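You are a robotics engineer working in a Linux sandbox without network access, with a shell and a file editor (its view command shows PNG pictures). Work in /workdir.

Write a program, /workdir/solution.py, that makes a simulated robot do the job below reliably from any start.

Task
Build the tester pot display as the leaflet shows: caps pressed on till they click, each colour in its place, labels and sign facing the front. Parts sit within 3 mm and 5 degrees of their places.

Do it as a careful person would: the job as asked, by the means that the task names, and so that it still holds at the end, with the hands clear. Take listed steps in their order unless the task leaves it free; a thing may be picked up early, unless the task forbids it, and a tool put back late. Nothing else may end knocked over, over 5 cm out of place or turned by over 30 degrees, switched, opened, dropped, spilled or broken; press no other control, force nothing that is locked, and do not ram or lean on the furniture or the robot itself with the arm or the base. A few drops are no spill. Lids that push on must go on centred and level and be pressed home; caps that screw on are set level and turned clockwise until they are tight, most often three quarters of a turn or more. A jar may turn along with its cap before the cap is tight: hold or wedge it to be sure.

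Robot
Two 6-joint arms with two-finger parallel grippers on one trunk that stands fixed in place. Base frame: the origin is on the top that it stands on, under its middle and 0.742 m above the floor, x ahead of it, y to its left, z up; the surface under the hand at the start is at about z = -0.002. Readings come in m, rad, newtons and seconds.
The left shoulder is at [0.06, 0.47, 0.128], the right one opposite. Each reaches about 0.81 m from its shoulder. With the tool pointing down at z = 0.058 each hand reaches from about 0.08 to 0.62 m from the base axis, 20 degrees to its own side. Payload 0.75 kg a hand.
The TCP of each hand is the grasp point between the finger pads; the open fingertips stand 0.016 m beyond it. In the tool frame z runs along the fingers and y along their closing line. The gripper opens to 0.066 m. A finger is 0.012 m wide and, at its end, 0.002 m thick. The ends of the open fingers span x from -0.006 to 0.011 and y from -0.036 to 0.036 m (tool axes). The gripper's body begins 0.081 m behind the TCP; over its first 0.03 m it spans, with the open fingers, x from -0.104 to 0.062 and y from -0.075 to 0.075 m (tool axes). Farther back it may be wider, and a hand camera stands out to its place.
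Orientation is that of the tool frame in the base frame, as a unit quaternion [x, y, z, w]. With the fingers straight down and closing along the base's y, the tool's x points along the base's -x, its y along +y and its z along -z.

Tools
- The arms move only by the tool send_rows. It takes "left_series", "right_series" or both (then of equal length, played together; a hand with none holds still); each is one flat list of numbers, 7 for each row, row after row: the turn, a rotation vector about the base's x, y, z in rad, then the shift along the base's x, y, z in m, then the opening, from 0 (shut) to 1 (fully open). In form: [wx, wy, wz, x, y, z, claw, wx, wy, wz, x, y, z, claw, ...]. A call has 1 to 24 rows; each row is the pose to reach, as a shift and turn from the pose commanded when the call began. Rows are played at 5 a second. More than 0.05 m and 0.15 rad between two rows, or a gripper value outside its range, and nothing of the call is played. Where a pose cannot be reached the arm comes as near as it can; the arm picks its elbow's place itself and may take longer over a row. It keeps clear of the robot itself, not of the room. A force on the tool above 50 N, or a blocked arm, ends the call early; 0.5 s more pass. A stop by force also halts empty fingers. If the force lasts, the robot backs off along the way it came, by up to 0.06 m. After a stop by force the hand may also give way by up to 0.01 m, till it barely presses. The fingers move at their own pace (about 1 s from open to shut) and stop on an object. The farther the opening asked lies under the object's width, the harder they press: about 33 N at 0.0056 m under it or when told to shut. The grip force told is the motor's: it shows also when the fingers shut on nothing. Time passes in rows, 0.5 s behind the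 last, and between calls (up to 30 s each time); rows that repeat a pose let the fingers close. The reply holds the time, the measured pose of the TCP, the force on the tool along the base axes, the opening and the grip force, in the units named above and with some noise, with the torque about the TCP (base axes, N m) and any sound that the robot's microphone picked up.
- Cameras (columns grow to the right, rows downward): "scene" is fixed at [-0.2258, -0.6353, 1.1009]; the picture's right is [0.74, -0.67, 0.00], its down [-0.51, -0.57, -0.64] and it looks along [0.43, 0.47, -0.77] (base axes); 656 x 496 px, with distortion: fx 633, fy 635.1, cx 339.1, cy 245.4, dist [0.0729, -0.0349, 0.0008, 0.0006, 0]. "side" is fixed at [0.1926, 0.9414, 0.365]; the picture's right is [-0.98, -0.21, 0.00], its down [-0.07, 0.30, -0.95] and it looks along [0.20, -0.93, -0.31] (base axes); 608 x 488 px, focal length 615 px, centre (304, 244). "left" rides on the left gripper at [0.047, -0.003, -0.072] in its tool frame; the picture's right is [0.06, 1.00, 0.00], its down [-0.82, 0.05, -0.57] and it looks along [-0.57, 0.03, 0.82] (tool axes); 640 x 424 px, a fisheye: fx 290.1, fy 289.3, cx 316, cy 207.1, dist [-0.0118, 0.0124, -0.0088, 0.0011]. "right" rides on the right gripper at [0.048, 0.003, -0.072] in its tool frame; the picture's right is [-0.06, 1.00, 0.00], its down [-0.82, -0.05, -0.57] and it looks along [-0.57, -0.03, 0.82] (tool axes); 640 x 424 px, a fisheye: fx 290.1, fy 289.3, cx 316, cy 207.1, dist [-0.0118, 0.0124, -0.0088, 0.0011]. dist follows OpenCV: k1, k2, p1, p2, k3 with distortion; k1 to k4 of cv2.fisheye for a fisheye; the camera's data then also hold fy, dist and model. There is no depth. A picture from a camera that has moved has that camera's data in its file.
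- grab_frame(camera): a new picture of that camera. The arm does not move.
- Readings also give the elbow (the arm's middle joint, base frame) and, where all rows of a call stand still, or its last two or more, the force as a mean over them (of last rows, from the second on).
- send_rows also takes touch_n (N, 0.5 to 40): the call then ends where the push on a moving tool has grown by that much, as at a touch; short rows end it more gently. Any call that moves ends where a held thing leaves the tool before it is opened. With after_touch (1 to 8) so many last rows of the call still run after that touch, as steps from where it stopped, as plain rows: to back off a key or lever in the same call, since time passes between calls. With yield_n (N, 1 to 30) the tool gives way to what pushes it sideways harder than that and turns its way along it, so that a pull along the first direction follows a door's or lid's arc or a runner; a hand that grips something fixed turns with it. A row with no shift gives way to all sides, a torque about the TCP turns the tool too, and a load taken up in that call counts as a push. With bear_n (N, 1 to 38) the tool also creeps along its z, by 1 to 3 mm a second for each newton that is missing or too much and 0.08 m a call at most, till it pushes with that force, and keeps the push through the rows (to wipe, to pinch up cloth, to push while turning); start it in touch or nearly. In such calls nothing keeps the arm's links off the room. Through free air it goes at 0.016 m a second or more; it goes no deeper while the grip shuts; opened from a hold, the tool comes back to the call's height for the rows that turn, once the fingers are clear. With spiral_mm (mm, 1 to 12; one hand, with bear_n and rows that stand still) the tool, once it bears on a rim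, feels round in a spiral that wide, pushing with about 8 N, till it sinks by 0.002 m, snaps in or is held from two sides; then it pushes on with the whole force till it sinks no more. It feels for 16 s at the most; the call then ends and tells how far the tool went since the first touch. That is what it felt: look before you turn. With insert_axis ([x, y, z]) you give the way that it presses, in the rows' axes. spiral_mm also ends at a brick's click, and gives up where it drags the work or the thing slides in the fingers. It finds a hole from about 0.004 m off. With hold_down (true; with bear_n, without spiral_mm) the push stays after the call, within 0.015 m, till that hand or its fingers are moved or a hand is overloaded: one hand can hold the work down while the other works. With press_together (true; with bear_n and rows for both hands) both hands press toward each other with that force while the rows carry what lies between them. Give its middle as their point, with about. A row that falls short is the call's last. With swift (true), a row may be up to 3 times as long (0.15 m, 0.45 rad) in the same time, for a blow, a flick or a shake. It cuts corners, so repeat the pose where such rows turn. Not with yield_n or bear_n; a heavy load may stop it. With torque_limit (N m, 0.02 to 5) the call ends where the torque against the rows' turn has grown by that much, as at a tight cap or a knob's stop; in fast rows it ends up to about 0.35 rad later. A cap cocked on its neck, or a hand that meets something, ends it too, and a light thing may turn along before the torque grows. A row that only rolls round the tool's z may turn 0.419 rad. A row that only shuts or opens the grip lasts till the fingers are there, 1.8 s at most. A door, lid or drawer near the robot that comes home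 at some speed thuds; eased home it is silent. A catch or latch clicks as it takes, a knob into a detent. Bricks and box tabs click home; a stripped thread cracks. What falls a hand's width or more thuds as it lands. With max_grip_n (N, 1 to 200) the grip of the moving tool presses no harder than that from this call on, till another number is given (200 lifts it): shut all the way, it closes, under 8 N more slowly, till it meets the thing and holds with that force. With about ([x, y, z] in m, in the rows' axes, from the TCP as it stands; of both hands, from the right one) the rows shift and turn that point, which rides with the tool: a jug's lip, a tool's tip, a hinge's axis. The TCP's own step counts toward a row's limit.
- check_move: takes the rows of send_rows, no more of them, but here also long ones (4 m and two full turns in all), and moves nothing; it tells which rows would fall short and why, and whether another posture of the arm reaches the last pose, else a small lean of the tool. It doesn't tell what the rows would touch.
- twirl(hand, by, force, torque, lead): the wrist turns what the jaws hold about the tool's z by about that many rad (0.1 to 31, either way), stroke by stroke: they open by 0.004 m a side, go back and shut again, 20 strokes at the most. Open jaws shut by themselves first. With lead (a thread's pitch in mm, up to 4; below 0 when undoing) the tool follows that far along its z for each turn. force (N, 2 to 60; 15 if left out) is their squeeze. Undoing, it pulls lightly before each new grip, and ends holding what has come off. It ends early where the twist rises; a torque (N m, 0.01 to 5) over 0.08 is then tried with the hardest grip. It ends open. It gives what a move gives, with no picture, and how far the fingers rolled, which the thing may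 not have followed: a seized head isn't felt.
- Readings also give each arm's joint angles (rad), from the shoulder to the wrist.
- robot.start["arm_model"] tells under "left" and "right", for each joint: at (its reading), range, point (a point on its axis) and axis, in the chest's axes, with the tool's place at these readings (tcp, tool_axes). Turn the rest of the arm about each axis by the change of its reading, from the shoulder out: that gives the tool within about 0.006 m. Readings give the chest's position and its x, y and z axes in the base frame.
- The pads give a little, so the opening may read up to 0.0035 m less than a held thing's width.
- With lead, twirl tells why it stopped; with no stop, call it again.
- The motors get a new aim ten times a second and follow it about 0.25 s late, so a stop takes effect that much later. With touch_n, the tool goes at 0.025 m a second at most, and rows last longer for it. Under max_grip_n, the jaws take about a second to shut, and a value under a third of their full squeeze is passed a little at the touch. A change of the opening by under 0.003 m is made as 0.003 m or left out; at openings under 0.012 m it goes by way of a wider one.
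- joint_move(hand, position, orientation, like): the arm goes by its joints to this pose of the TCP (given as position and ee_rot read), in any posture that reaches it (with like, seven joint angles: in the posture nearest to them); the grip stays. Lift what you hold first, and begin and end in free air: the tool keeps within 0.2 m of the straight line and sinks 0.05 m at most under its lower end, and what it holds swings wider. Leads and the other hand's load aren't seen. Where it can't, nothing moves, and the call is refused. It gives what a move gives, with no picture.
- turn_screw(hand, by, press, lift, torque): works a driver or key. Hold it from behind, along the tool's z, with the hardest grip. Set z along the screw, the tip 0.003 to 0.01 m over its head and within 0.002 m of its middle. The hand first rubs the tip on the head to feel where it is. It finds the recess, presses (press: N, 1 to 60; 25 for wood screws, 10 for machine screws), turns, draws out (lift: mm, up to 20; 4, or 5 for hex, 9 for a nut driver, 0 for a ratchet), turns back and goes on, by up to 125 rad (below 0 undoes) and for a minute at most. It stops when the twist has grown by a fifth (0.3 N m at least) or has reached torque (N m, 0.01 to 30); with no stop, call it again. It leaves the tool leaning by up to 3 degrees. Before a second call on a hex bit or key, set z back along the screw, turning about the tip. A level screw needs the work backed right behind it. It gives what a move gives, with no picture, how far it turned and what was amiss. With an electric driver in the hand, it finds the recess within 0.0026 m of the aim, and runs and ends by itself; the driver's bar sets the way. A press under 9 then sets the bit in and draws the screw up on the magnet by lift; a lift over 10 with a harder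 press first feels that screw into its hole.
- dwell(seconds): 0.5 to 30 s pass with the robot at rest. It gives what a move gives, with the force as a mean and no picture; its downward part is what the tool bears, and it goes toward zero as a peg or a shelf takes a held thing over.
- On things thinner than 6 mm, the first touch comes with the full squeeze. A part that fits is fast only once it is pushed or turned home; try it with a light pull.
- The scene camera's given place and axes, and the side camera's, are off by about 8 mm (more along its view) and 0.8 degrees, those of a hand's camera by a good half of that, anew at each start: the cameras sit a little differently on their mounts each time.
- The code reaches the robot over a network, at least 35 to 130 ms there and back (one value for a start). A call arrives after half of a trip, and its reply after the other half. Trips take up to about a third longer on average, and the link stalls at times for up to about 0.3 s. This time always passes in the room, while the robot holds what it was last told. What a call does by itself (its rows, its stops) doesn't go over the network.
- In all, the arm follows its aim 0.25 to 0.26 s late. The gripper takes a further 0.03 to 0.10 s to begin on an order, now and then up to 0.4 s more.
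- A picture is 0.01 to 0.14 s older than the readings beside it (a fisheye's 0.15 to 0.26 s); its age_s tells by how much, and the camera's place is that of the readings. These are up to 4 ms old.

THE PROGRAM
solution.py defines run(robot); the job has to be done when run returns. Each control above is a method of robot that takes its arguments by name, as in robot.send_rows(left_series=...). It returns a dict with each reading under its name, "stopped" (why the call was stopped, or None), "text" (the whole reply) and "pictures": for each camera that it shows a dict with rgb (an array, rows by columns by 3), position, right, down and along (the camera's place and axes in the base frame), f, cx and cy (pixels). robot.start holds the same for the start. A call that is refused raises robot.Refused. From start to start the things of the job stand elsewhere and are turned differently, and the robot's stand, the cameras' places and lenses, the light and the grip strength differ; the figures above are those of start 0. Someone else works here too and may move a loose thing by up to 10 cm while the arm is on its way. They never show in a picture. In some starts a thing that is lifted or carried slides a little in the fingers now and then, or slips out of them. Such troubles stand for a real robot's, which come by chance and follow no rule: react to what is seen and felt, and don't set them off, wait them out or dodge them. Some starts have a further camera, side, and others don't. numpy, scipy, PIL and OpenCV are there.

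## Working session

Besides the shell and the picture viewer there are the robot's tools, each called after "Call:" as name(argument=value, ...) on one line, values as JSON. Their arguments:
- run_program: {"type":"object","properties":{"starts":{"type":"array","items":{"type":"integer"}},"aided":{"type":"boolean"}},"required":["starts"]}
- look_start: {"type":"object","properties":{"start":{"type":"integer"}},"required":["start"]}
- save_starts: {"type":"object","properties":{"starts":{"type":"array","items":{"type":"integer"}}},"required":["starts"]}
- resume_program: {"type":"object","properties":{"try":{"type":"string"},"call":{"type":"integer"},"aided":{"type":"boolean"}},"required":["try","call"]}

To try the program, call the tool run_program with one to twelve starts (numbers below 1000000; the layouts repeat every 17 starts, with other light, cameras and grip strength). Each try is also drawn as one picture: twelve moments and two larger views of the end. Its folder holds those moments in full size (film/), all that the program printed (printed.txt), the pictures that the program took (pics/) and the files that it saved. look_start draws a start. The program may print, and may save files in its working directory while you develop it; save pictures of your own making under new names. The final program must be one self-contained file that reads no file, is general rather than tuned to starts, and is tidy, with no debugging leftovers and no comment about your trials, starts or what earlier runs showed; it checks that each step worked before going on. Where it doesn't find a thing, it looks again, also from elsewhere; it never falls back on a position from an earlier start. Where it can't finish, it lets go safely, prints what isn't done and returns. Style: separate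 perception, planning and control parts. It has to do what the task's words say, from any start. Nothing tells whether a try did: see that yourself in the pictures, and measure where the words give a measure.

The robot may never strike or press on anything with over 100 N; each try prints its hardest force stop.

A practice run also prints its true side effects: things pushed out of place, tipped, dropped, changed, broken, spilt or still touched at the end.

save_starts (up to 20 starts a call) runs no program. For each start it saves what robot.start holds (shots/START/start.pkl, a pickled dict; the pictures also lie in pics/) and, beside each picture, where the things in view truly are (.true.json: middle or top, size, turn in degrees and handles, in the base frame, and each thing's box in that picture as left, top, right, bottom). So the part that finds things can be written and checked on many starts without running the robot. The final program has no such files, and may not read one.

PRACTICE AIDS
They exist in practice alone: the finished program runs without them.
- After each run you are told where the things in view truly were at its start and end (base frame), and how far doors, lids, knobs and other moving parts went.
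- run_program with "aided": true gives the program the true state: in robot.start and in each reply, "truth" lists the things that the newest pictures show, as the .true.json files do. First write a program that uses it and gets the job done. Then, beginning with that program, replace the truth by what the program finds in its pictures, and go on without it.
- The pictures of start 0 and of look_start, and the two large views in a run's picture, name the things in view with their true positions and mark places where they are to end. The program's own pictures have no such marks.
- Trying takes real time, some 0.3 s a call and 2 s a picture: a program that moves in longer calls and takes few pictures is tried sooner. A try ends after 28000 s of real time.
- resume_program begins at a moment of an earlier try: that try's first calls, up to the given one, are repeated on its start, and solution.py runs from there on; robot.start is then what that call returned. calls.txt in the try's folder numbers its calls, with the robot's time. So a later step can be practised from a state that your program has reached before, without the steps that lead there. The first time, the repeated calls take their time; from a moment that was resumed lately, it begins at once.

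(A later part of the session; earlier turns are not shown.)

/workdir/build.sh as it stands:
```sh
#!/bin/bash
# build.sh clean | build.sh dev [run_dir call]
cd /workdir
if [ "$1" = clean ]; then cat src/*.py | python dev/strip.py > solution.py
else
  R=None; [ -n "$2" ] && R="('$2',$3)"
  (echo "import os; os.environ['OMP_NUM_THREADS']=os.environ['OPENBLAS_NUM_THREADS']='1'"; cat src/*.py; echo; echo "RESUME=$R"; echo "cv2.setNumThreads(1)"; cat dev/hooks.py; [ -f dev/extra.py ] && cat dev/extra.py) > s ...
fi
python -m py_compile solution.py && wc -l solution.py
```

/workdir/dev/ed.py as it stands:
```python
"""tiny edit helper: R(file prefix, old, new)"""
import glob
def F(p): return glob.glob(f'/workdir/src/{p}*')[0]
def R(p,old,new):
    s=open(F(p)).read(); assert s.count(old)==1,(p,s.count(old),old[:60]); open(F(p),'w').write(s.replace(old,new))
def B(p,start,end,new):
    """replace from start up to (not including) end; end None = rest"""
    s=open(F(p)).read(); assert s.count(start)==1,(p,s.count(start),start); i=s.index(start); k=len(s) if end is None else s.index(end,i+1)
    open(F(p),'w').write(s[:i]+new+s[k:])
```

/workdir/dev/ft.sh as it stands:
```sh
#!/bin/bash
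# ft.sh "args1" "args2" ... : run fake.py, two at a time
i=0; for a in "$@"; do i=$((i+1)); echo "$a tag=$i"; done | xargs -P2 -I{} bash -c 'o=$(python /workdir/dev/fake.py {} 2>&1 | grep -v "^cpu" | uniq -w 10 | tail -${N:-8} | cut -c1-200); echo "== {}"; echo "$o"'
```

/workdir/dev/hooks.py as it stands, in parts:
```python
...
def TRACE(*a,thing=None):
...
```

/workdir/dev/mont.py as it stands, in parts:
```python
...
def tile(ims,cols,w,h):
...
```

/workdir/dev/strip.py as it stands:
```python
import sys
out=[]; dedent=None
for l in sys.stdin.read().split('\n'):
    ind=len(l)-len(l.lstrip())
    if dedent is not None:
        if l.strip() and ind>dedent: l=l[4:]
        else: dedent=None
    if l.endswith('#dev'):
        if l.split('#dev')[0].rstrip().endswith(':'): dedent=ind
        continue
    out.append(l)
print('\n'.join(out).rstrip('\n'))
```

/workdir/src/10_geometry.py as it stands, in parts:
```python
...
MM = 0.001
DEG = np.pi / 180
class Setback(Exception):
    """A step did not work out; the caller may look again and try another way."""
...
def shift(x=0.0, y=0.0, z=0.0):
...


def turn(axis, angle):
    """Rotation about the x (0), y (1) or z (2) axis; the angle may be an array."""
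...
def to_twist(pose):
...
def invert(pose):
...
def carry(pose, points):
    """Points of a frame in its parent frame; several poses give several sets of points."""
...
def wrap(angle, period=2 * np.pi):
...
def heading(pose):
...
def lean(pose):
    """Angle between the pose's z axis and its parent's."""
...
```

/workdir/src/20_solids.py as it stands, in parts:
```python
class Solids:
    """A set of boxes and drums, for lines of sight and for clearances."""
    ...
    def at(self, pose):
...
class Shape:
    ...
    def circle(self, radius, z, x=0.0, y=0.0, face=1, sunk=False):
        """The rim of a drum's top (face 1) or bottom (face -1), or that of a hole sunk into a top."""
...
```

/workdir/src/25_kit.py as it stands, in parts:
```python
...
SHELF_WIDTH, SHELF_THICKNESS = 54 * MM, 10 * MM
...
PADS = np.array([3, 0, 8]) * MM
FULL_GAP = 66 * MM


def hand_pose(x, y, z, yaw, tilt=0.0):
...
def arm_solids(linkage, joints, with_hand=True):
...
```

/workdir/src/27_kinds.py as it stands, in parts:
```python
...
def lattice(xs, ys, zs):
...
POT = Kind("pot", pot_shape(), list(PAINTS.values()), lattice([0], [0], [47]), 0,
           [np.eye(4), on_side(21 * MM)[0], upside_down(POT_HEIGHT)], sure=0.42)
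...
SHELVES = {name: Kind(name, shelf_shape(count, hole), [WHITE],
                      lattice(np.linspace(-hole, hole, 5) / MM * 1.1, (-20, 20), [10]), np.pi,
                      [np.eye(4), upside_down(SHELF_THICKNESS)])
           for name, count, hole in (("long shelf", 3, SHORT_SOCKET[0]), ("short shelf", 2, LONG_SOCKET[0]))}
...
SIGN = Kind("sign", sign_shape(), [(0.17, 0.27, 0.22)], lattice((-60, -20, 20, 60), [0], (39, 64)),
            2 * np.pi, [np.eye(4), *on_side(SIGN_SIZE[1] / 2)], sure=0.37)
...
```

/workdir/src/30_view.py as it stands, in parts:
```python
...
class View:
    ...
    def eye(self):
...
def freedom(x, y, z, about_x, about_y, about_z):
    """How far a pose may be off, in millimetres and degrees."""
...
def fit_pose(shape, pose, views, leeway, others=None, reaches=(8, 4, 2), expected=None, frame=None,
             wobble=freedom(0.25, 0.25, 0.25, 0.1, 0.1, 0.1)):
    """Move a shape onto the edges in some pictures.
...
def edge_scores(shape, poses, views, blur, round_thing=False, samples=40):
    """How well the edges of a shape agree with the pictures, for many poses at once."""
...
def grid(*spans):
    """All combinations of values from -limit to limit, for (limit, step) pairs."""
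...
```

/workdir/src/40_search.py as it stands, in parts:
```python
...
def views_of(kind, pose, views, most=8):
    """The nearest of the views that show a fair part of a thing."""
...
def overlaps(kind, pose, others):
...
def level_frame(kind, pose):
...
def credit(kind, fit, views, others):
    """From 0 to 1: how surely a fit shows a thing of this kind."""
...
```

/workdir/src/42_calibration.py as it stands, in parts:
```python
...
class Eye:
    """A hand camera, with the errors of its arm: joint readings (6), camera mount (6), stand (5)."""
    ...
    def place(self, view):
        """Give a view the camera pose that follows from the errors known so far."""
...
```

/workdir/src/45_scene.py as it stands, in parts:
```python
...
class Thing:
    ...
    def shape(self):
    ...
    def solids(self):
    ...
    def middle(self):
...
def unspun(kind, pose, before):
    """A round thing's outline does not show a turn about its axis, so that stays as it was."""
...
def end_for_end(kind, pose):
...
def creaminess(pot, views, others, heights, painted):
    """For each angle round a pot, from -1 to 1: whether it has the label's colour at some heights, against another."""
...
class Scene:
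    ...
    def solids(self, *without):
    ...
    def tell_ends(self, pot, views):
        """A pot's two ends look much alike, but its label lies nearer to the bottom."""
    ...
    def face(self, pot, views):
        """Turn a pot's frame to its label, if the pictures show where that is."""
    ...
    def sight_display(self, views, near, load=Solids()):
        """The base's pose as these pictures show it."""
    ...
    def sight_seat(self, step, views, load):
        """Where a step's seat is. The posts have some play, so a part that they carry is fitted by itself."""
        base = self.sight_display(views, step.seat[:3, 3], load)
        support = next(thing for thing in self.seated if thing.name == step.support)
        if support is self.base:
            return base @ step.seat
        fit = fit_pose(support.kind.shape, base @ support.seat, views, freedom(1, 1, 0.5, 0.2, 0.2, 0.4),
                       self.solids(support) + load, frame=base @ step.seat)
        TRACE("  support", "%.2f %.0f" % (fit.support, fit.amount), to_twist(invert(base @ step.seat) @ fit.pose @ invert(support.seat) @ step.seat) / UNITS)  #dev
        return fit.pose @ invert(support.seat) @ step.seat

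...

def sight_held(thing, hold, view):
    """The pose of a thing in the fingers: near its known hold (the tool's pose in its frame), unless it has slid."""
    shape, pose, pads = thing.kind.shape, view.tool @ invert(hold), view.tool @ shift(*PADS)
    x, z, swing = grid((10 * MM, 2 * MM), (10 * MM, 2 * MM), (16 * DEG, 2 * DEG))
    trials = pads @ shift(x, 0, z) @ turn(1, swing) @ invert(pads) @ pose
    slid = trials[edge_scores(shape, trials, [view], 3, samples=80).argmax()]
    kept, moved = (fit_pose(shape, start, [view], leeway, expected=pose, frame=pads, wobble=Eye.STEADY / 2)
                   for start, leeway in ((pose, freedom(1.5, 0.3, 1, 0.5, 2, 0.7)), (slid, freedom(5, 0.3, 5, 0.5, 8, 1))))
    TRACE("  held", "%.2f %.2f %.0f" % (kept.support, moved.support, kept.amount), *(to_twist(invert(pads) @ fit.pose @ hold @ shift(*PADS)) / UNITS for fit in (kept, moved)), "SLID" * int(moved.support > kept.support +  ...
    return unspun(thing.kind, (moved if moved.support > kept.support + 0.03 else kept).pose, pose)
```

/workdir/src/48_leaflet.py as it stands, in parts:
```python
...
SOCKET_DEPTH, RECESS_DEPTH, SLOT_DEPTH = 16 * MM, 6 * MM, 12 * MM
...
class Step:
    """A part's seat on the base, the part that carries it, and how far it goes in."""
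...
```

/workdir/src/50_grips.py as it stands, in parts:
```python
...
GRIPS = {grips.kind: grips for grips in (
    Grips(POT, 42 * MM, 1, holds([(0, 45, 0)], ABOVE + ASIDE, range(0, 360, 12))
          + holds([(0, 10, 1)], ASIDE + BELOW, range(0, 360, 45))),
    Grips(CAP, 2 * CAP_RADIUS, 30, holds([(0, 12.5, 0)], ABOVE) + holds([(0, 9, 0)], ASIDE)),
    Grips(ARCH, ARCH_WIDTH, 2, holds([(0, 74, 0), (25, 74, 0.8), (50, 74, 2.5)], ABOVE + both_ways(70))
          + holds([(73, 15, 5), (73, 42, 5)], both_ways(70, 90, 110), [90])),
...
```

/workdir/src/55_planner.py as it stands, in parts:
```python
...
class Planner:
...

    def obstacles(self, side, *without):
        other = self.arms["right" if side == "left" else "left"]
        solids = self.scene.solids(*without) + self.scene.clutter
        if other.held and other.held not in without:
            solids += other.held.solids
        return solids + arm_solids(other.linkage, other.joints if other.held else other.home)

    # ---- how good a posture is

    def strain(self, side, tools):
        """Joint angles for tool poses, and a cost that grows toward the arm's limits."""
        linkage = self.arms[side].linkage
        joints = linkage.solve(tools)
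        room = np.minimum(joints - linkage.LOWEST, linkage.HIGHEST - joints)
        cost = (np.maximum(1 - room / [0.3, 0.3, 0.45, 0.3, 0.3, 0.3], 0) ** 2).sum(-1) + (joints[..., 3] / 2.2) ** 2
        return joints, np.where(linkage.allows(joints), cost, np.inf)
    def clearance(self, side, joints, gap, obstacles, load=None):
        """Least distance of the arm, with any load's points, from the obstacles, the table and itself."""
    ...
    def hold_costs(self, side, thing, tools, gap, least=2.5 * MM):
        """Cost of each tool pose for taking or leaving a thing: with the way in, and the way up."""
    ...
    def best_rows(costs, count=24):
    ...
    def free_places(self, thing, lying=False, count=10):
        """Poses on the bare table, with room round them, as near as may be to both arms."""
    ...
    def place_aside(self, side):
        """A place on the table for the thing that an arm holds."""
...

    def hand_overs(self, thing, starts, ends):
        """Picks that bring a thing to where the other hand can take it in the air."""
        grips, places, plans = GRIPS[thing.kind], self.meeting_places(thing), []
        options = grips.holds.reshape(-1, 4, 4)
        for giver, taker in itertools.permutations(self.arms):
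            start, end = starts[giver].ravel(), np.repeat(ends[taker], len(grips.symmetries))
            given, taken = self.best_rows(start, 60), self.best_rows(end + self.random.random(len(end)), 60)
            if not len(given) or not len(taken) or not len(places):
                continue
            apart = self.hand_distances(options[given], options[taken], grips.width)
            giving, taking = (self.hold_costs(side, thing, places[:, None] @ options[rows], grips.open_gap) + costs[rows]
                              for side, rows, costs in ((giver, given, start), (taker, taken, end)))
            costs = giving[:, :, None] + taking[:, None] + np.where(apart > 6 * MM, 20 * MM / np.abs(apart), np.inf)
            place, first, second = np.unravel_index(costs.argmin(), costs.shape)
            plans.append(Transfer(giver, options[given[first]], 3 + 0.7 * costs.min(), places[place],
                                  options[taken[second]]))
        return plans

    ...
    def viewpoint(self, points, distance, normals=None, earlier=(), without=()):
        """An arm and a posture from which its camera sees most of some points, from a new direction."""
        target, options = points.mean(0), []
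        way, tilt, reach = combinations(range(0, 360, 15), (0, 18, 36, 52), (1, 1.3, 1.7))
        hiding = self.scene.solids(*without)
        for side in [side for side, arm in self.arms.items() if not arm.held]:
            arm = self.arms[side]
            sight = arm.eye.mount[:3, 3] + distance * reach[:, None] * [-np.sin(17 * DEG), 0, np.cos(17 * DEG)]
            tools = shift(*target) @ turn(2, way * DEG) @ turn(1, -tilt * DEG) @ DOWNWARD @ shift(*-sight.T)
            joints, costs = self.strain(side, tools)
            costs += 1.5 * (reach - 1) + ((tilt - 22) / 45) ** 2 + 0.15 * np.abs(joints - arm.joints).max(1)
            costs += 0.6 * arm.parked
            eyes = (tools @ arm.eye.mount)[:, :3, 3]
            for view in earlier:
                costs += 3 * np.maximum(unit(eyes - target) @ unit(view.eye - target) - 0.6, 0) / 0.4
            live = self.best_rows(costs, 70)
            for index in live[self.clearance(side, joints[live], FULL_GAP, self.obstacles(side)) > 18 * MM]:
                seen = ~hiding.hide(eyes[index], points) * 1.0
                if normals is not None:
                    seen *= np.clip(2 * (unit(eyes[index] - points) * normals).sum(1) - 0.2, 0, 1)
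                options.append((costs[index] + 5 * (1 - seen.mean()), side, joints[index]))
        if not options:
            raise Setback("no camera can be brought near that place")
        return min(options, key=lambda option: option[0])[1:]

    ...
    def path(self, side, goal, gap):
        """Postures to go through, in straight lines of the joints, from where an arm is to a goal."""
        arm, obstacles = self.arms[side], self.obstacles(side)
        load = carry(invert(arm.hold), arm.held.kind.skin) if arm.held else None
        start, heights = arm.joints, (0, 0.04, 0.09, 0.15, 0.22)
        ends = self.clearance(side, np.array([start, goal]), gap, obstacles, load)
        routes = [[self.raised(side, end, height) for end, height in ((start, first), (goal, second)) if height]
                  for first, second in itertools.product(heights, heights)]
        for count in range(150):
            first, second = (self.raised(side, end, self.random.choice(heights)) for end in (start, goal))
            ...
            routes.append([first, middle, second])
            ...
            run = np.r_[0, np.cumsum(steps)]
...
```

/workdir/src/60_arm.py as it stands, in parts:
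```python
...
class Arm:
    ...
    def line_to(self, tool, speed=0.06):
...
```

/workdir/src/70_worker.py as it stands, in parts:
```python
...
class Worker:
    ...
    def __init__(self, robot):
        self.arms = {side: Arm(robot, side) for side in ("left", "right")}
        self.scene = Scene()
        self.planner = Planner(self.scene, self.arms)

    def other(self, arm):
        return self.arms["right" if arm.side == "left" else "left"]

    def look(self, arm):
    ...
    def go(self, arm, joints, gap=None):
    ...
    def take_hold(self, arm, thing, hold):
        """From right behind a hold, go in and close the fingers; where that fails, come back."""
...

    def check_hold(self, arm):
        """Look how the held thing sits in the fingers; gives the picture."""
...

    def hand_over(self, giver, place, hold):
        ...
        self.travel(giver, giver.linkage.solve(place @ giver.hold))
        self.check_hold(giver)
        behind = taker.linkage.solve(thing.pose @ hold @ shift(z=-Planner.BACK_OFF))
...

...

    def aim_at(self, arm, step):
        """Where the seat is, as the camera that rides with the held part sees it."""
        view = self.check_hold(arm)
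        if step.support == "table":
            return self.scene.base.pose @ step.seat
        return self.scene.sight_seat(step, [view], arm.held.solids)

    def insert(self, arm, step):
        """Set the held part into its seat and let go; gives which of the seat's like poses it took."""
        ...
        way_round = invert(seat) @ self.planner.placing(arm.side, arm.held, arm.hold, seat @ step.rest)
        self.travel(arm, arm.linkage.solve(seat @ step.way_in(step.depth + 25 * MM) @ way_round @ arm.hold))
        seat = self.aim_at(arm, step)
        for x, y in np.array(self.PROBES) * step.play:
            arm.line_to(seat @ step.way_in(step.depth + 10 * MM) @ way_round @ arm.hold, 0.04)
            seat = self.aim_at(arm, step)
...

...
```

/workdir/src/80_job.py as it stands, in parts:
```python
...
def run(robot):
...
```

```bash
cd /workdir/dev && python - <<'EOF'
from ed import *
R('55','''        for route in sorted(routes, key=lambda each: (np.abs(np.diff(each, axis=0) * weights).max(1) + 0.3).sum()):
''','''        routes.sort(key=lambda each: (np.abs(np.diff(each, axis=0) * weights).max(1) + 0.3).sum())
        for berth, route in itertools.product((22 * MM, 9 * MM), routes):
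''')
R('55','''            margin = np.min([ends[0] - 2 * MM + 0.12 * run, ends[1] - 2 * MM + 0.12 * (run[-1] - run)], 0).clip(None, 0.022)
''','''            margin = (np.minimum(ends[0] + 0.12 * run, ends[1] + 0.12 * (run[-1] - run)) - 2 * MM).clip(None, berth)
''')
B('55','    def place_aside(','    def meeting_places','''    def place_aside(self, side):
        """A place for the thing that an arm holds: on the table, or else where it was taken from."""
        arm, thing = self.arms[side], self.arms[side].held
        grips, places = GRIPS[thing.kind], np.r_[[thing.origin], self.free_places(thing)]
        costs = self.hold_costs(side, thing, places[:, None] @ grips.symmetries @ arm.hold, grips.narrow_gap, least=0)
        costs[0] += -20 if thing.kind is SIGN else 20
        if not np.isfinite(costs.min()):
            raise Setback(f"there is no place to put the {thing.name} aside")
        return places[costs.min(1).argmin()]

''')
R('45','''    seat: np.ndarray = None
''','''    origin: np.ndarray = None
    seat: np.ndarray = None
''')
R('70','''        self.take_hold(arm, thing, hold)
        arm.line_to(shift(z=Planner.RISE)''','''        self.take_hold(arm, thing, hold)
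        thing.origin = thing.pose
        arm.line_to(shift(z=Planner.RISE)''')
R('70','''        step = Step(thing.name, thing.kind, invert(base) @ spot, "table", 0.0, invert(spot) @ place)
''','''        depth = 0.0 if place[2, 3] - self.scene.table < 2.5 * MM or lean(place) > 6 * DEG else SOCKET_DEPTH
        step = Step(thing.name, thing.kind, invert(base) @ spot, "table", depth, invert(spot) @ place)
''')
B('45','    def tell_ends(','    def face(','''    def tell_ends(self, thing, views):
        """Both ends look much alike, but a pot's label lies nearer to its bottom and a shelf's top has recesses."""
        kind, others, wrong_way = thing.kind, self.solids(thing), False
        if kind is POT:
            low, high = (creaminess(thing, views, others, [height], 52 - height).clip(0).sum() for height in (12, 40))
            wrong_way = high > 2 * low + 3
            TRACE("  ends", thing.name, "%.1f %.1f" % (low, high))  #dev
        elif kind in SHELVES.values() and thing.pose[2, 2] < 0:
            plain, recessed = (refit(kind, pose, views, others, self.LYING)[0]
                               for pose in (thing.pose, end_for_end(kind, thing.pose)))
            wrong_way = recessed > 0.84 * plain
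            TRACE("  ends", thing.name, "%.2f %.2f" % (plain, recessed))  #dev
        if wrong_way:
            thing.pose = end_for_end(kind, thing.pose)

''')
R('80','''                        if thing.kind is POT:
                            self.scene.tell_ends(thing, close)''','''                        self.scene.tell_ends(thing, close)''')
R('45','''        for pose in [*hints, *(end_for_end(kind, pose) for pose in poses)]:
            fits += best_fits(kind, pose[None], np.ones(1), views, others, self.LYING, 1)
''','''        poses = [*hints, *(end_for_end(kind, pose) for pose in poses)]
        fits += [refit(kind, pose, views, others, self.LYING) for pose in poses]
''')
B('40','def best_fits(',None,'''def refit(kind, pose, views, others, leeway):
    """A score from 0 to 1, and the fit of a kind near a pose."""
    close = views_of(kind, pose, views)
    fit = fit_pose(kind.shape, pose, close, leeway, others, frame=level_frame(kind, pose))
    return credit(kind, fit, close, others), fit


def best_fits(kind, poses, scores, views, others, leeway, tries):
    """Scores and fits of a kind at the likeliest of some poses, the best first."""
    middles, found = carry(poses, kind.middle[None])[:, 0], []
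    while len(found) < tries and scores.max(initial=0) > 0.04:
        best = scores.argmax()
        alike = np.abs(wrap(heading(poses) - heading(poses[best]), kind.period or 2 * np.pi)) < 0.5
        scores[(np.linalg.norm(middles - middles[best], axis=1) < 18 * MM) & (alike | (kind.period == 0))] = 0
        if not overlaps(kind, poses[best], others):
            found.append(refit(kind, poses[best], views, others, leeway))
    return sorted(found, key=lambda each: -each[0])
''')
R('25','''    for x in (-hole, hole):
        shape.circle(5.5 * MM, SHELF_THICKNESS, x, sunk=True)
''','''    for x in (-hole, hole):
        shape.circle(5.5 * MM, SHELF_THICKNESS, x, sunk=True)
        shape.circle(5.5 * MM, 0, x, face=-1, sunk=True)
''')
EOF
cd ..; ./build.sh dev; time N=5 dev/ft.sh "5 skip=7 stop=8 drop:cap:2" "8 skip=14 stop=15 drop:short_shelf:0" "12" "15 skip=17"
```

```text
2646 solution.py
== 8 skip=14 stop=15 drop:short_shelf:0 tag=2
   !! ['drop', 'short shelf', '0']
Setback: the right arm was stopped: the held thing left the tool.
   released short shelf at [120.0 -40.3  -1.8] lean 0
The display is built.
t 146 calls 123 seated 15/19 labels [0.0 0.0 0.0 0.0 0.0 0.0 0.0] held []
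== 5 skip=7 stop=8 drop:cap:2 tag=1
   !! ['drop', 'cap', '2']
Setback: the right arm was stopped: the held thing left the tool.
   released cap at [ 80.3 -99.7  -1.2] lean 90
The display is built.
t 254 calls 199 seated 8/19 labels [0.0 0.0 0.0 0.0] held []
== 15 skip=17 tag=4
   released sign at [319.3  38.3 184.4] lean 2
Setback: the sign is not where it was.
Not done: sign.
t 760 calls 548 seated 18/19 labels [0.0 0.0 0.0 0.0 0.0 0.0 0.0 0.0 0.0] held []
== 12 tag=3
   released sign at [374.7  23.8 190.3] lean 12
Setback: the sign does not sit right.
The display is built.
t 1229 calls 1067 seated 19/19 labels [ 0.1  0.2 -0.2  0.3 -0.1 -0.3 -0.3 -0.3  0.1] held []
real	1m29.935s
user	2m49.903s
sys	0m3.238s
```

```bash
cd /workdir && for f in fake4 fake3; do awk '/STEP sign/{f=1} f' runs/$f/trace.txt | cut -c1-170 | head -30; echo; done
```

```text
43 49s STEP sign right 6.2 stage air tilt 0
49 59s   track sign score 0.37 (0.85 0.62 0.09) moved [-0.2 -0.0 0.0 -0.0 0.0 -0.0]
53 62s   track sign score 0.34 (0.86 0.64 0.05) moved [-0.0 -0.1 0.0 -0.1 -0.0 -0.0]
55 64s   gap 2.8 hold off [-0.1 0.4 0.5 -0.1 0.0 0.0]
62 76s   held 0.85 0.85 21 [0.1 0.1 0.1 0.1 0.2 -0.0] [-0.1 0.1 0.9 0.0 -0.3 -0.0] 
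66 82s   track sign score 0.39 (0.86 0.59 0.12) moved [-0.4 -0.2 -1.1 -0.1 -0.0 0.1]
70 85s   track sign score 0.35 (0.86 0.61 0.07) moved [-0.3 0.3 -0.4 0.0 0.2 -0.2]
72 87s   gap 2.8 hold off [-0.2 0.4 0.2 0.1 -0.0 -0.1]
81 101s   held 0.75 0.76 27 [0.0 -0.0 0.0 -0.1 0.1 -0.0] [-0.1 -0.0 0.2 -0.1 0.1 0.0] 
81 101s   display 0.87 169 [-0.5 0.2 0.1 -0.0 -0.0 -0.0] [0.9 0.4 0.5]
81 101s   support 0.86 45 [0.0 0.0 -0.1 0.0 -0.0 0.0]
85 104s   held 0.64 0.67 27 [0.2 0.2 -0.2 0.2 -0.1 0.5] [3.7 0.1 -1.3 0.3 -2.0 0.2] SLID
85 104s   display 0.85 194 [-0.5 0.1 -0.2 -0.1 -0.1 -0.0] [0.9 0.4 0.5]
85 104s   support 0.83 61 [0.2 0.0 -0.0 0.0 -0.0 -0.1]
86 104s   lower [3.6 0.4 17.1 2.9 0.4 31.2] [0.0]
87 105s   lower [3.9 -0.4 14.2 3.3 -0.1 27.6] [0.0]
88 106s   lower [3.6 0.1 11.9 3.1 0.3 24.8] [0.0]
89 107s   lower [3.7 -0.1 8.5 3.2 0.1 21.4] [0.0]
90 108s   lower [0.7 -0.3 6.2 0.3 -0.2 17.9] [0.0]
91 108s   lower [-1.7 -0.2 3.1 -2.1 -0.2 14.3] [0.0]
92 109s   lower [-1.7 -0.6 0.2 -2.1 -0.4 11.2] [0.0]
93 110s   lower [-0.8 -0.1 -0.8 -1.1 0.0 7.8] [0.0]
94 111s   lower [0.1 -0.2 -1.1 0.0 0.1 3.7] [0.0]
95 112s   lower [-0.1 0.0 -1.6 -0.1 0.1 2.0] [0.0]
97 112s   held 0.62 0.65 26 [1.3 0.5 -0.3 0.1 -0.6 1.1] [5.1 0.2 -3.8 -0.0 -0.8 0.8] SLID
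97 112s   height [2.7 8.6]
103 117s   held 0.62 0.63 27 [-1.0 -0.3 0.0 0.3 -0.7 -0.6] [-6.5 -0.0 5.6 -0.2 -14.8 1.0] 
103 117s   display 0.87 167 [0.3 0.3 0.2 -0.0 0.0 -0.1] [0.5 0.4 0.4]
103 117s   support 0.88 44 [0.1 -0.0 -0.1 -0.0 -0.0 -0.1]
104 118s   lower [3.8 -0.1 17.4 3.2 0.4 30.1] [0.0]

880 1016s STEP sign right 5.1 stage air tilt 20
886 1026s   track sign score 0.31 (0.86 0.65 0.01) moved [0.3 0.2 0.0 0.0 0.0 0.2]
890 1029s   track sign score 0.30 (0.86 0.63 0.01) moved [-0.2 0.3 -0.0 0.1 0.0 -0.0]
892 1031s   gap 2.8 hold off [0.2 0.0 0.1 0.1 0.0 -0.1]
899 1042s   held 0.83 0.84 16 [0.3 0.0 0.2 -0.0 0.3 0.1] [0.1 0.0 0.5 -0.0 -0.1 0.1] 
904 1053s   track sign score 0.27 (0.74 0.54 0.02) moved [-6.0 0.1 -5.3 -0.0 0.0 0.1]
908 1057s   track sign score 0.26 (0.70 0.52 0.02) moved [-1.5 -0.3 -1.3 0.0 -0.0 -0.0]
910 1059s   gap 2.8 hold off [-0.1 -0.0 -0.1 -0.0 0.1 0.1]
919 1073s   held 0.78 0.77 18 [0.7 0.1 0.3 0.1 0.0 0.1] [1.3 0.1 -0.0 0.0 -0.2 0.1] 
919 1073s   display 0.88 145 [-1.1 0.5 -0.3 -0.1 0.1 0.2] [0.5 0.4 0.5]
919 1073s   support 0.89 42 [-0.0 0.1 -0.0 -0.0 0.0 -0.0]
923 1075s   held 0.65 0.70 17 [0.3 0.4 -0.5 0.4 -0.4 -0.1] [3.8 0.2 -2.7 0.3 -4.0 0.0] SLID
923 1075s   display 0.85 165 [0.3 0.4 -0.3 -0.1 -0.0 -0.1] [0.6 0.4 0.5]
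923 1075s   support 0.86 61 [-0.1 0.1 -0.0 -0.0 0.0 -0.0]
924 1076s   lower [3.3 -0.4 20.9 3.2 -0.5 28.5] [0.0]
925 1077s   lower [3.9 0.0 16.4 3.7 0.1 24.4] [0.0]
926 1078s   lower [3.7 0.0 13.3 3.5 0.2 21.5] [0.0]
927 1079s   lower [4.2 0.2 10.2 4.0 0.5 18.8] [0.0]
928 1079s   lower [0.0 -0.1 6.9 -0.2 -0.0 16.3] [0.0]
929 1080s   lower [-1.8 0.1 3.5 -2.1 0.2 12.9] [0.0]
930 1081s   lower [-1.8 -0.4 0.0 -2.1 -0.4 9.4] [0.0]
931 1082s   lower [-0.6 -0.1 -2.4 -0.7 0.0 3.6] [0.0]
933 1082s   held 0.34 0.62 16 [0.7 0.5 -0.4 0.2 0.2 0.8] [4.5 0.3 -6.3 0.3 -2.9 0.5] SLID
933 1082s   height [7.3 5.6]
939 1088s   held 0.70 0.74 16 [0.5 -0.5 1.3 -0.4 -1.4 -0.9] [-4.0 -0.2 4.3 -0.1 -0.6 -0.7] SLID
939 1088s   display 0.86 122 [0.2 0.2 -0.2 -0.1 0.0 0.1] [0.5 0.4 0.4]
939 1088s   support 0.89 47 [0.0 0.0 0.0 -0.0 -0.0 -0.0]
940 1088s   lower [3.8 -0.0 18.3 3.5 0.3 27.4] [0.0]
941 1089s   lower [3.7 -0.1 15.3 3.4 0.0 24.7] [0.0]
942 1090s   lower [3.9 0.4 11.7 3.6 0.5 21.0] [0.0]
```

```bash
cd /workdir && for f in 032_start0 032_start2 032_start3 029_start1 029_start5; do awk '/STEP arch/{f=1} f' runs/$f/trace.txt | grep "STEP\|held\|height\|misfit sign" | cut -c1-150 | head -14; echo; done
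```

```text
1007 1237s STEP arch left 0.1   tilt 10
1027 1265s   held 0.70 0.70 126 [-0.4 -0.0 -0.3 -0.1 0.1 -0.0] [-0.5 -0.0 -0.3 -0.1 0.1 -0.0] 
1031 1268s   held 0.71 0.71 126 [-0.2 -0.0 0.0 -0.1 -0.0 -0.0] [-0.2 -0.0 0.0 -0.1 -0.0 -0.0] 
1039 1274s   held 0.71 0.71 126 [0.1 0.0 -0.3 -0.1 0.3 0.0] [0.1 0.0 -0.3 -0.1 0.3 0.0] 
1039 1274s   height [1.2 0.4]
1053 1293s STEP sign right 1.7   tilt 42
1072 1323s   held 0.82 0.71 19 [-0.1 0.1 0.5 0.1 0.3 0.2] [-0.1 0.0 0.1 0.1 -0.5 0.3] 
1076 1327s   held 0.82 0.81 19 [-0.0 0.0 0.0 0.0 0.1 -0.0] [0.2 0.0 -0.0 0.1 -0.0 -0.1] 
1085 1334s   held 0.82 0.82 19 [0.2 -0.0 -0.1 -0.0 0.1 0.0] [0.2 -0.0 -0.1 -0.0 0.1 0.0] 
1085 1334s   height [-1.6 3.4]
1091 1340s   misfit sign 0.92 65 [0.0 0.3 0.5 0.1 0.2 -0.0] 0.8
1105 1362s   misfit sign 0.79 460 [-0.8 1.6 0.1 0.5 0.2 0.0] 1.8

969 1230s STEP arch left 0.7   tilt 30
990 1265s   held 0.66 0.66 126 [0.5 -0.1 0.4 0.1 -0.4 -0.0] [0.7 -0.1 0.5 0.1 -0.5 -0.0] 
994 1268s   held 0.65 0.65 126 [-0.0 -0.0 0.0 0.1 -0.0 0.0] [-0.0 -0.0 0.0 0.1 -0.0 0.0] 
1003 1275s   held 0.66 0.66 126 [0.1 -0.0 0.0 0.0 -0.0 0.0] [0.1 -0.0 0.0 0.0 -0.0 0.0] 
1003 1275s   height [0.2 0.8]
1009 1281s STEP sign right 2.2   tilt 55
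1028 1312s   held 0.56 0.66 28 [0.3 0.3 0.1 0.3 1.7 -0.1] [-1.1 0.1 5.4 0.1 3.6 -0.1] SLID
1032 1316s   held 0.72 0.73 27 [0.5 0.1 -0.5 0.0 1.0 0.1] [-0.2 0.1 -0.6 0.0 1.7 0.2] 
1041 1322s   held 0.76 0.76 27 [0.2 -0.0 -0.1 0.0 0.4 -0.1] [0.1 -0.0 -0.1 0.0 0.5 -0.1] 
1041 1322s   height [3.0 14.8]
1047 1328s   held 0.64 0.65 27 [-0.4 -0.0 0.3 0.0 -0.6 -0.0] [-1.0 -0.1 1.5 0.1 -3.7 -0.3] 
1056 1335s   held 0.72 0.71 27 [0.2 -0.1 -0.1 -0.0 0.0 -0.1] [0.8 -0.1 -0.0 -0.0 -0.5 -0.1] 
1056 1335s   height [3.5 12.0]
1062 1341s   held 0.67 0.67 27 [-0.3 0.1 0.2 0.0 -0.2 0.1] [-0.7 0.0 0.2 0.0 0.1 0.1] 

865 1189s STEP arch left 5.4 stage air tilt 30
882 1214s   held 0.69 0.69 112 [0.1 -0.1 -0.3 -0.0 0.8 0.2] [0.1 -0.1 -0.4 0.0 0.9 0.2] 
905 1253s   held 0.57 0.62 105 [-1.0 0.1 -0.2 -0.1 0.3 0.0] [-8.6 0.1 -4.3 -0.1 0.3 0.1] SLID
909 1258s   held 0.62 0.62 113 [-0.1 -0.0 -0.0 -0.0 1.3 -0.0] [-0.1 -0.0 -0.1 -0.0 1.4 -0.0] 
918 1265s   held 0.62 0.62 114 [-0.0 -0.0 -0.0 -0.1 -0.7 0.0] [-0.0 -0.0 -0.0 -0.1 -0.7 0.0] 
918 1265s   height [0.2 -0.2]
924 1272s STEP sign right 0.1   tilt 10
943 1309s   held 0.78 0.66 21 [-0.1 -0.0 -0.2 -0.0 -0.6 0.0] [0.4 -0.2 -5.4 -0.1 4.0 -0.4] 
947 1313s   held 0.79 0.59 21 [0.0 -0.0 0.0 -0.0 0.0 0.0] [0.4 -0.2 -7.4 -0.2 6.6 -0.5] 
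957 1322s   held 0.84 0.71 21 [-0.0 0.1 0.0 0.0 -0.1 0.0] [0.4 -0.1 -3.4 -0.1 3.0 -0.3] 
957 1322s   height [-1.1 2.2]
963 1329s   misfit sign 0.87 27 [-0.6 -0.0 -0.5 0.1 -0.2 -0.1] 1.1
978 1355s   misfit sign 0.78 449 [-0.9 0.7 0.1 0.4 0.3 -0.2] 1.4

675 850s STEP arch left 0.1   tilt 10
689 869s   held 0.74 0.74 123 [0.0 -0.3 -0.3 0.1 0.2 -0.0] [0.1 -0.3 -0.4 0.1 0.2 -0.0] 
692 871s   held 0.73 0.73 125 [-1.8 -0.1 0.1 0.3 -0.2 -0.0] [-3.5 -0.1 0.5 0.3 -0.0 -0.1] 
699 876s   held 0.74 0.74 124 [-0.2 0.1 0.1 0.4 2.1 -0.0] [-0.6 0.1 0.2 0.4 2.2 -0.0] 
699 876s   height [16.6 16.4]
704 880s   held 0.77 0.78 122 [1.4 0.0 -0.3 0.2 0.5 -0.1] [2.6 0.0 -0.6 0.2 0.3 -0.1] 
712 886s   held 0.75 0.75 124 [0.0 -0.1 -0.1 0.6 -0.0 -0.1] [0.1 -0.1 -0.1 0.6 -0.0 -0.1] 
712 886s   height [0.9 0.8]
717 892s STEP sign right 0.5   tilt 10
733 917s   held 0.89 0.90 39 [-0.5 0.1 -0.0 0.1 0.5 0.3] [-3.2 0.1 0.9 0.0 1.2 0.3] 
736 920s   held 0.87 0.90 40 [-0.6 -0.0 -0.1 -0.0 0.3 0.0] [-2.9 -0.0 0.7 -0.0 1.0 0.0] 
742 924s   held 0.87 0.90 40 [-0.4 -0.0 -0.0 -0.0 0.2 -0.0] [-2.2 -0.0 0.7 -0.0 0.6 0.0] 
742 924s   height [10.0 11.0]
747 928s   held 0.86 0.89 41 [-0.3 0.0 0.1 -0.0 0.1 -0.0] [-1.8 -0.0 0.7 -0.0 0.3 0.0] SLID

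656 847s STEP arch left 0.1   tilt 10
669 866s   held 0.69 0.70 124 [1.1 -0.2 -0.4 0.0 -0.2 -0.0] [1.6 -0.2 -0.5 0.0 -0.3 -0.0] 
672 868s   held 0.70 0.70 123 [0.6 -0.0 -0.0 0.0 -0.2 -0.0] [0.8 -0.0 -0.0 0.0 -0.3 -0.0] 
683 876s   held 0.70 0.70 125 [0.4 -0.0 -0.0 0.0 -0.3 -0.0] [0.7 -0.0 0.0 0.0 -0.5 -0.0] 
683 876s   height [1.7 0.8]
688 881s STEP sign right 2.7   tilt 55
706 909s   held 0.50 0.58 23 [-0.2 -0.1 -0.0 0.4 -0.0 -0.6] [1.2 -0.1 3.5 0.1 3.1 -0.6] SLID
709 912s   held 0.56 0.57 26 [-0.4 -0.1 0.5 -0.1 -1.0 -0.0] [0.8 -0.1 0.7 -0.0 -2.2 -0.1] 
716 916s   held 0.70 0.71 27 [-0.4 0.3 0.0 0.3 0.3 -0.2] [-2.6 0.2 -0.3 0.2 2.3 -0.2] 
716 916s   height [10.0 10.6]
721 921s   held 0.65 0.66 27 [0.1 0.0 -0.1 -0.0 0.2 0.0] [-0.0 0.0 -0.1 -0.0 0.3 0.0] 
728 926s   held 0.72 0.73 27 [0.3 0.0 -0.3 0.0 0.5 0.0] [0.1 0.0 -0.3 -0.0 0.7 0.0] 
728 926s   height [-0.3 1.0]
733 931s   misfit sign 0.74 32 [-0.3 0.2 -0.3 -0.5 0.3 0.2]
```

```bash
cd /workdir/dev && python - <<'EOF'
from ed import *
B('55','    def obstacles(','    # ---- how good a posture is','''    def obstacles(self, side, *without, right_now=False):
        """What an arm has to keep off. By the time it moves, the other arm is at home, unless that holds something."""
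        other = self.arms[OTHER_SIDE[side]]
        solids = self.scene.solids(*without) + self.scene.clutter
        if other.held and other.held not in without:
            solids += other.held.solids
        return solids + arm_solids(other.linkage, other.joints if other.held or right_now else other.home)

''')
R('55','arm, obstacles = self.arms[side], self.obstacles(side)\n','arm, obstacles = self.arms[side], self.obstacles(side, right_now=True)\n')
R('55','''        hiding = self.scene.solids(*without)
''','''        busy = sum((arm_solids(arm.linkage, arm.joints) for arm in self.arms.values() if arm.held), Solids())
        hiding = self.scene.solids(*without) + busy
''')
R('55','''            live = self.best_rows(costs, 70)
            for index in live[self.clearance(side, joints[live], FULL_GAP, self.obstacles(side)) > 18 * MM]:''','''            live, obstacles = self.best_rows(costs, 120), self.obstacles(side) + busy.at(shift(z=-45 * MM))
            for index in live[self.clearance(side, joints[live], FULL_GAP, obstacles) > 18 * MM]:''')
R('70','self.arms["right" if arm.side == "left" else "left"]','self.arms[OTHER_SIDE[arm.side]]')
R('70','for side in ("left", "right")}','for side in OTHER_SIDE}')
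R('25','FULL_GAP = 66 * MM\n','FULL_GAP = 66 * MM\nOTHER_SIDE = {"left": "right", "right": "left"}\n')
R('70','''        self.planner = Planner(self.scene, self.arms)
''','''        self.planner = Planner(self.scene, self.arms)
        self.spotter_error = np.eye(4)
''')
B('70','    def check_hold(','    def hand_over','''    def watch(self, arm):
        """Pictures of a held thing: by its own hand's camera, and by the other's if that stands by."""
        views = [self.look(each) for each in (arm, self.other(arm)) if each is arm or not each.parked]
        if not arm.grips(arm.held):
            raise Setback(f"the {arm.held.name} has left the fingers")
        return views

    def check_hold(self, arm, views):
        """See how the held thing sits in the fingers."""
        for view in views[1:]:
            view.pose = self.spotter_error @ view.pose
        arm.held.pose = self.scene.sight_held(arm.held, arm.hold, *views)
        arm.hold = invert(arm.held.pose) @ views[0].tool

''')
R('70','self.check_hold(giver)','self.check_hold(giver, self.watch(giver))')
R('70','        self.check_hold(arm)\n        TRACE','        self.check_hold(arm, self.watch(arm))\n        TRACE')
B('70','    def aim_at(','    def insert(','''    def post_spotter(self, seat):
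        """The hand that holds the sign sees it edge on, so the other hand's camera watches from the front."""
        points = carry(seat, lattice((-75, -45, 45, 75), [-12], (-10, 30, 70)))
        with suppress(Setback):
            side, joints = self.planner.viewpoint(points, 0.19, np.tile(-seat[:3, 1], (len(points), 1)))
            self.go(self.arms[side], joints, FULL_GAP)

    def aim_at(self, arm, step):
        """Where the seat is, as the camera that rides with the held part sees it."""
        views = self.watch(arm)
        seats = [self.scene.sight_seat(step, [view], arm.held.solids) for view in views]
        self.spotter_error = seats[0] @ invert(seats[-1])
        self.check_hold(arm, views)
        return seats[0]

''')
R('70','''@ way_round @ arm.hold))
        seat = self.aim_at(arm, step)''','''@ way_round @ arm.hold))
        if step.support == "arch":
            self.post_spotter(seat)
        seat = self.aim_at(arm, step)''')
R('45','''        base = self.sight_display(views, step.seat[:3, 3], load)
''','''        if step.support == "table":
            return self.base.pose @ step.seat
        base = self.sight_display(views, step.seat[:3, 3], load)
''')
B('45','\n\ndef sight_held(',None,'''
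    # ---- in the fingers

    def sight_held(self, thing, hold, view, front=None):
        """The pose of a thing in the fingers: near its hold (the tool's pose in its frame), unless it has slid.

        A slide of the sign shows only in a picture from its front.
        """
        shape, pose, pads = thing.kind.shape, view.tool @ invert(hold), view.tool @ shift(*PADS)
        x, z, swing = grid((12 * MM, 2 * MM), (12 * MM, 2 * MM), (16 * DEG, 2 * DEG))
        trials = pads @ shift(x, 0, z) @ turn(1, swing) @ invert(pads) @ pose
        slid = trials[edge_scores(shape, trials, [front or view], 3, samples=80).argmax()]
        leeways = [freedom(1.5, 0.3, 1, 0.5, 2, 0.7), freedom(5, 0.3, 5, 0.5, 8, 1)]
        if thing.kind is SIGN:
            leeways = [freedom(0.1, 0.3, 0.1, 0.5, 0.1, 0.7)]
        if front:
            fits = [fit_pose(shape, start, [front], freedom(5, 0.1, 5, 0.1, 8, 0.1), self.solids(), expected=pose,
                             frame=pads) for start in (pose, slid)]
            TRACE("  front", "%.2f %.2f %.0f" % (fits[0].support, fits[1].support, fits[0].amount), *(to_twist(invert(pose) @ fit.pose) / UNITS for fit in fits))  #dev
            pose = max(fits, key=lambda fit: fit.support).pose
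        fits = [fit_pose(shape, start, [view], leeway, expected=pose, frame=pads, wobble=Eye.STEADY / 2)
                for start, leeway in zip((pose, slid), leeways)]
        kept, moved = fits[0], fits[-1]
        TRACE("  held", "%.2f %.2f %.0f" % (kept.support, moved.support, kept.amount), *(to_twist(invert(pads) @ fit.pose @ invert(pose) @ pads) / UNITS for fit in fits), "SLID" * int(moved.support > kept.support + 0.03))  #dev
        return unspun(thing.kind, (moved if moved.support > kept.support + 0.03 else kept).pose, pose)
''')
EOF
cd ..; ./build.sh dev; time N=5 dev/ft.sh "12 skip=17" "15 skip=17" "2 skip=18" "0 skip=18"; for f in fake1 fake2; do awk '/STEP sign/{f=1} f' runs/$f/trace.txt | grep -v lower| cut -c1-170 | head -28; echo; done
```

```text
2680 solution.py
== 15 skip=17 tag=2
The display is built.
t 171 calls 138 seated 19/19 labels [0.0 0.0 0.0 0.0 0.0 0.0 0.0 0.0 0.0] held []
== 12 skip=17 tag=1
The display is built.
t 172 calls 139 seated 19/19 labels [0.0 0.0 0.0 0.0 0.0 0.0 0.0 0.0 0.0] held []
== 2 skip=18 tag=3
The display is built.
t 81 calls 67 seated 19/19 labels [0.0 0.0 0.0 0.0 0.0 0.0 0.0 0.0 0.0] held []
== 0 skip=18 tag=4
Setback: the right arm is too far from where it should be.
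   released sign at [ 622.7 -273.1    0.4] lean 0
Not done: sign.
t 201 calls 179 seated 18/19 labels [0.0 0.0 0.0 0.0 0.0 0.0 0.0 0.0 0.0] held []
42 45s STEP sign right 5.1 stage air tilt 20
48 54s   track sign score 0.28 (0.79 0.59 0.01) moved [0.0 0.0 0.0 0.0 0.0 0.0]
52 58s   track sign score 0.29 (0.84 0.58 0.01) moved [0.1 -0.1 0.0 -0.1 -0.0 0.0]
54 60s   gap 2.8 hold off [-0.5 0.1 0.5 -0.0 -0.2 -0.1]
61 71s   held 0.78 0.78 16 [0.0 0.1 0.0 0.0 0.0 0.1] 
66 82s   track sign score 0.29 (0.81 0.59 0.01) moved [-3.0 -0.1 -2.7 0.0 -0.0 -0.1]
70 86s   track sign score 0.29 (0.82 0.62 0.01) moved [3.0 0.1 2.7 -0.0 0.0 0.0]
72 88s   gap 2.8 hold off [-0.1 -0.0 -0.0 0.1 0.2 -0.0]
85 107s   display 0.87 143 [-0.6 0.5 0.1 -0.1 0.0 0.1] [0.5 0.4 0.5]
85 107s   support 0.89 46 [-0.1 0.1 0.0 -0.0 0.0 -0.0]
85 107s   display 0.74 416 [0.1 0.6 -0.1 0.1 -0.1 -0.2] [0.5 0.5 0.3]
85 107s   support 0.78 263 [-0.0 -0.0 -0.0 0.0 0.0 -0.0]
85 107s   front 0.91 0.91 117 [-0.2 0.1 0.1 0.0 -0.1 0.0] [-0.2 0.1 0.1 0.0 -0.1 0.0]
85 107s   held 0.70 0.70 18 [0.0 0.1 0.0 0.1 0.0 -0.1] 
91 110s   display 0.85 173 [0.1 0.4 0.2 -0.0 0.0 -0.0] [0.5 0.4 0.4]
91 110s   support 0.88 67 [-0.0 0.1 -0.0 -0.0 0.0 -0.0]
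91 110s   display 0.74 415 [0.0 0.4 -0.1 0.1 -0.1 -0.1] [0.5 0.5 0.3]
91 110s   support 0.77 263 [-0.1 -0.0 0.0 0.0 0.0 -0.0]
91 110s   front 0.92 0.92 127 [0.1 0.0 0.0 0.0 0.1 0.0] [0.1 0.0 0.0 0.0 0.1 0.0]
91 110s   held 0.51 0.51 18 [-0.0 0.2 -0.0 -0.2 0.0 0.7] 
103 118s   front 0.86 0.86 94 [-0.2 0.0 0.1 -0.0 -0.4 0.0] [-0.2 0.0 0.1 -0.0 -0.4 0.0]
103 118s   held 0.47 0.47 18 [0.0 0.4 0.0 -0.1 0.0 1.1] 
103 118s   height [-3.4 1.4]
109 123s   display 0.84 314 [-0.0 0.2 0.2 -0.0 -0.0 0.0] [0.5 0.4 0.4]
109 123s   misfit sign 0.66 25 [-0.4 -0.5 0.0 1.4 -1.1 0.1] 3.3
122 144s   display 0.77 954 [-0.1 0.2 0.0 -0.0 -0.0 -0.0] [0.3 0.3 0.2]
122 144s   misfit sign 0.81 249 [-0.0 0.0 -0.0 0.1 -0.0 -0.0] 0.1
122 144s snapshot cpu 8

43 49s STEP sign right 6.2 stage air tilt 0
49 59s   track sign score 0.37 (0.85 0.62 0.09) moved [-0.2 -0.0 0.0 -0.0 0.0 -0.0]
53 62s   track sign score 0.34 (0.86 0.64 0.05) moved [-0.0 -0.1 0.0 -0.1 -0.0 -0.0]
55 64s   gap 2.8 hold off [-0.1 0.4 0.5 -0.1 0.0 0.0]
62 76s   held 0.83 0.83 21 [0.0 0.1 0.0 0.1 0.0 -0.0] 
66 82s   track sign score 0.38 (0.86 0.59 0.12) moved [-0.4 -0.1 -1.1 -0.1 -0.0 0.1]
70 85s   track sign score 0.36 (0.86 0.61 0.07) moved [0.2 0.0 0.0 0.0 -0.0 -0.0]
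72 87s   gap 2.8 hold off [-0.3 0.3 0.2 -0.1 0.2 0.1]
85 107s   display 0.87 162 [-0.3 0.3 0.0 -0.0 0.0 0.0] [0.9 0.4 0.5]
85 107s   support 0.88 47 [0.1 0.0 -0.1 0.0 -0.0 -0.0]
85 107s   display 0.82 294 [0.3 0.2 -0.0 0.0 -0.0 -0.1] [0.5 0.5 0.4]
85 107s   support 0.85 222 [-0.0 -0.0 0.0 -0.1 -0.0 -0.0]
85 107s   front 0.91 0.91 163 [-0.2 0.0 0.6 0.0 0.1 -0.0] [-0.2 0.0 0.6 0.0 0.1 -0.0]
85 107s   held 0.72 0.72 27 [-0.0 0.0 -0.0 -0.2 0.0 0.0] 
91 110s   display 0.85 201 [-0.4 -0.1 0.1 -0.0 0.0 -0.0] [0.9 0.4 0.5]
91 110s   support 0.83 68 [0.2 0.0 -0.1 0.0 -0.0 0.1]
91 110s   display 0.82 293 [0.3 0.3 -0.1 0.0 -0.0 0.0] [0.5 0.5 0.4]
91 110s   support 0.85 221 [0.0 -0.0 -0.0 -0.1 -0.0 -0.0]
91 110s   front 0.89 0.89 154 [0.3 -0.0 0.0 -0.0 0.1 0.0] [0.3 -0.0 0.0 -0.0 0.1 0.0]
91 110s   held 0.61 0.61 27 [0.0 0.2 0.0 0.3 0.0 0.4] 
104 119s   front 0.79 0.79 163 [-0.0 0.0 -0.0 0.0 0.0 0.0] [-0.0 0.0 -0.0 0.0 0.0 0.0]
104 119s   held 0.52 0.52 26 [0.0 0.5 0.0 -0.2 0.0 1.2] 
104 119s   height [-2.4 1.2]
110 124s   display 0.81 326 [-0.2 -0.2 0.2 -0.0 0.0 0.0] [0.5 0.4 0.4]
110 124s   misfit sign 0.56 35 [-0.2 -0.6 0.1 -2.3 0.1 -0.2] 2.6
120 141s   display 0.78 959 [0.1 0.2 0.0 -0.0 0.0 -0.0] [0.3 0.3 0.2]
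120 141s   misfit sign 0.82 271 [0.1 0.1 0.0 0.1 -0.0 -0.0] 0.1
120 141s snapshot cpu 8

real	0m22.216s
user	0m36.239s
sys	0m1.769s
```

```bash
cd /workdir/dev && python rep.py fake1 o 83 89 101 103;  awk '/STEP sign/{f=1} f' ../runs/fake4/trace.txt | cut -c1-170 | head -24
```

```text
6 10s STEP sign right 2.8   tilt 30
11 17s   track sign score 0.35 (0.86 0.63 0.06) moved [-3.1 0.2 -0.1 0.2 -0.6 0.0]
15 21s   track sign score 0.34 (0.91 0.65 0.03) moved [2.8 -0.0 -0.1 -0.0 0.6 -0.0]
17 23s   gap 2.8 hold off [0.1 -0.3 0.1 -0.1 0.5 0.1]
27 36s   display 0.82 263 [-0.7 -0.0 -0.0 -0.1 0.1 -0.0] [0.5 0.4 0.5]
27 36s   support 0.74 64 [0.3 -0.0 0.1 -0.1 0.0 -0.0]
27 36s   display 0.83 431 [0.8 0.3 -0.0 0.1 -0.0 -0.0] [0.5 0.5 0.3]
27 36s   support 0.92 268 [0.0 -0.0 -0.0 -0.0 -0.0 -0.0]
27 36s   front 0.86 0.86 158 [0.1 -0.1 0.2 -0.0 0.1 0.0] [0.1 -0.1 0.2 -0.0 0.1 0.0]
27 36s   held 0.86 0.86 29 [0.0 -0.0 0.0 0.0 0.0 -0.0] 
33 41s   display 0.75 262 [-0.1 -0.3 0.1 -0.1 0.1 0.1] [0.5 0.4 0.4]
33 41s   support 0.84 65 [0.0 0.0 -0.0 0.1 -0.0 -0.0]
33 41s   display 0.76 291 [0.3 0.2 0.2 -0.1 -0.0 0.1] [0.5 0.5 0.4]
33 41s   support 0.87 138 [0.0 -0.1 0.2 -0.0 -0.1 0.1]
33 41s   front 0.75 0.75 110 [-0.0 0.0 -0.5 -0.0 0.2 -0.0] [-0.0 0.0 -0.5 -0.0 0.2 -0.0]
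33 41s   held 0.83 0.83 31 [-0.0 -0.0 0.0 -0.0 0.0 0.0] 
33 41s SETBACK the right arm is too far from where it should be
36 44s snapshot cpu 3
46 57s   display 0.79 233 [-1.4 0.2 0.0 -0.1 -0.1 -0.1] [0.5 0.4 0.6]
46 57s   support 0.72 66 [0.6 0.0 0.1 -0.1 0.0 -0.0]
46 57s   display 0.83 430 [0.9 0.4 -0.0 0.0 -0.1 -0.1] [0.5 0.5 0.3]
46 57s   support 0.92 268 [0.0 0.0 -0.0 -0.0 -0.0 -0.1]
46 57s   front 0.86 0.84 159 [-0.5 -0.1 0.6 -0.0 -0.3 0.0] [14.7 -0.1 0.7 -0.0 -0.3 0.0]
46 57s   held 0.80 0.80 29 [0.0 0.0 0.0 0.0 0.0 -0.0] 
```

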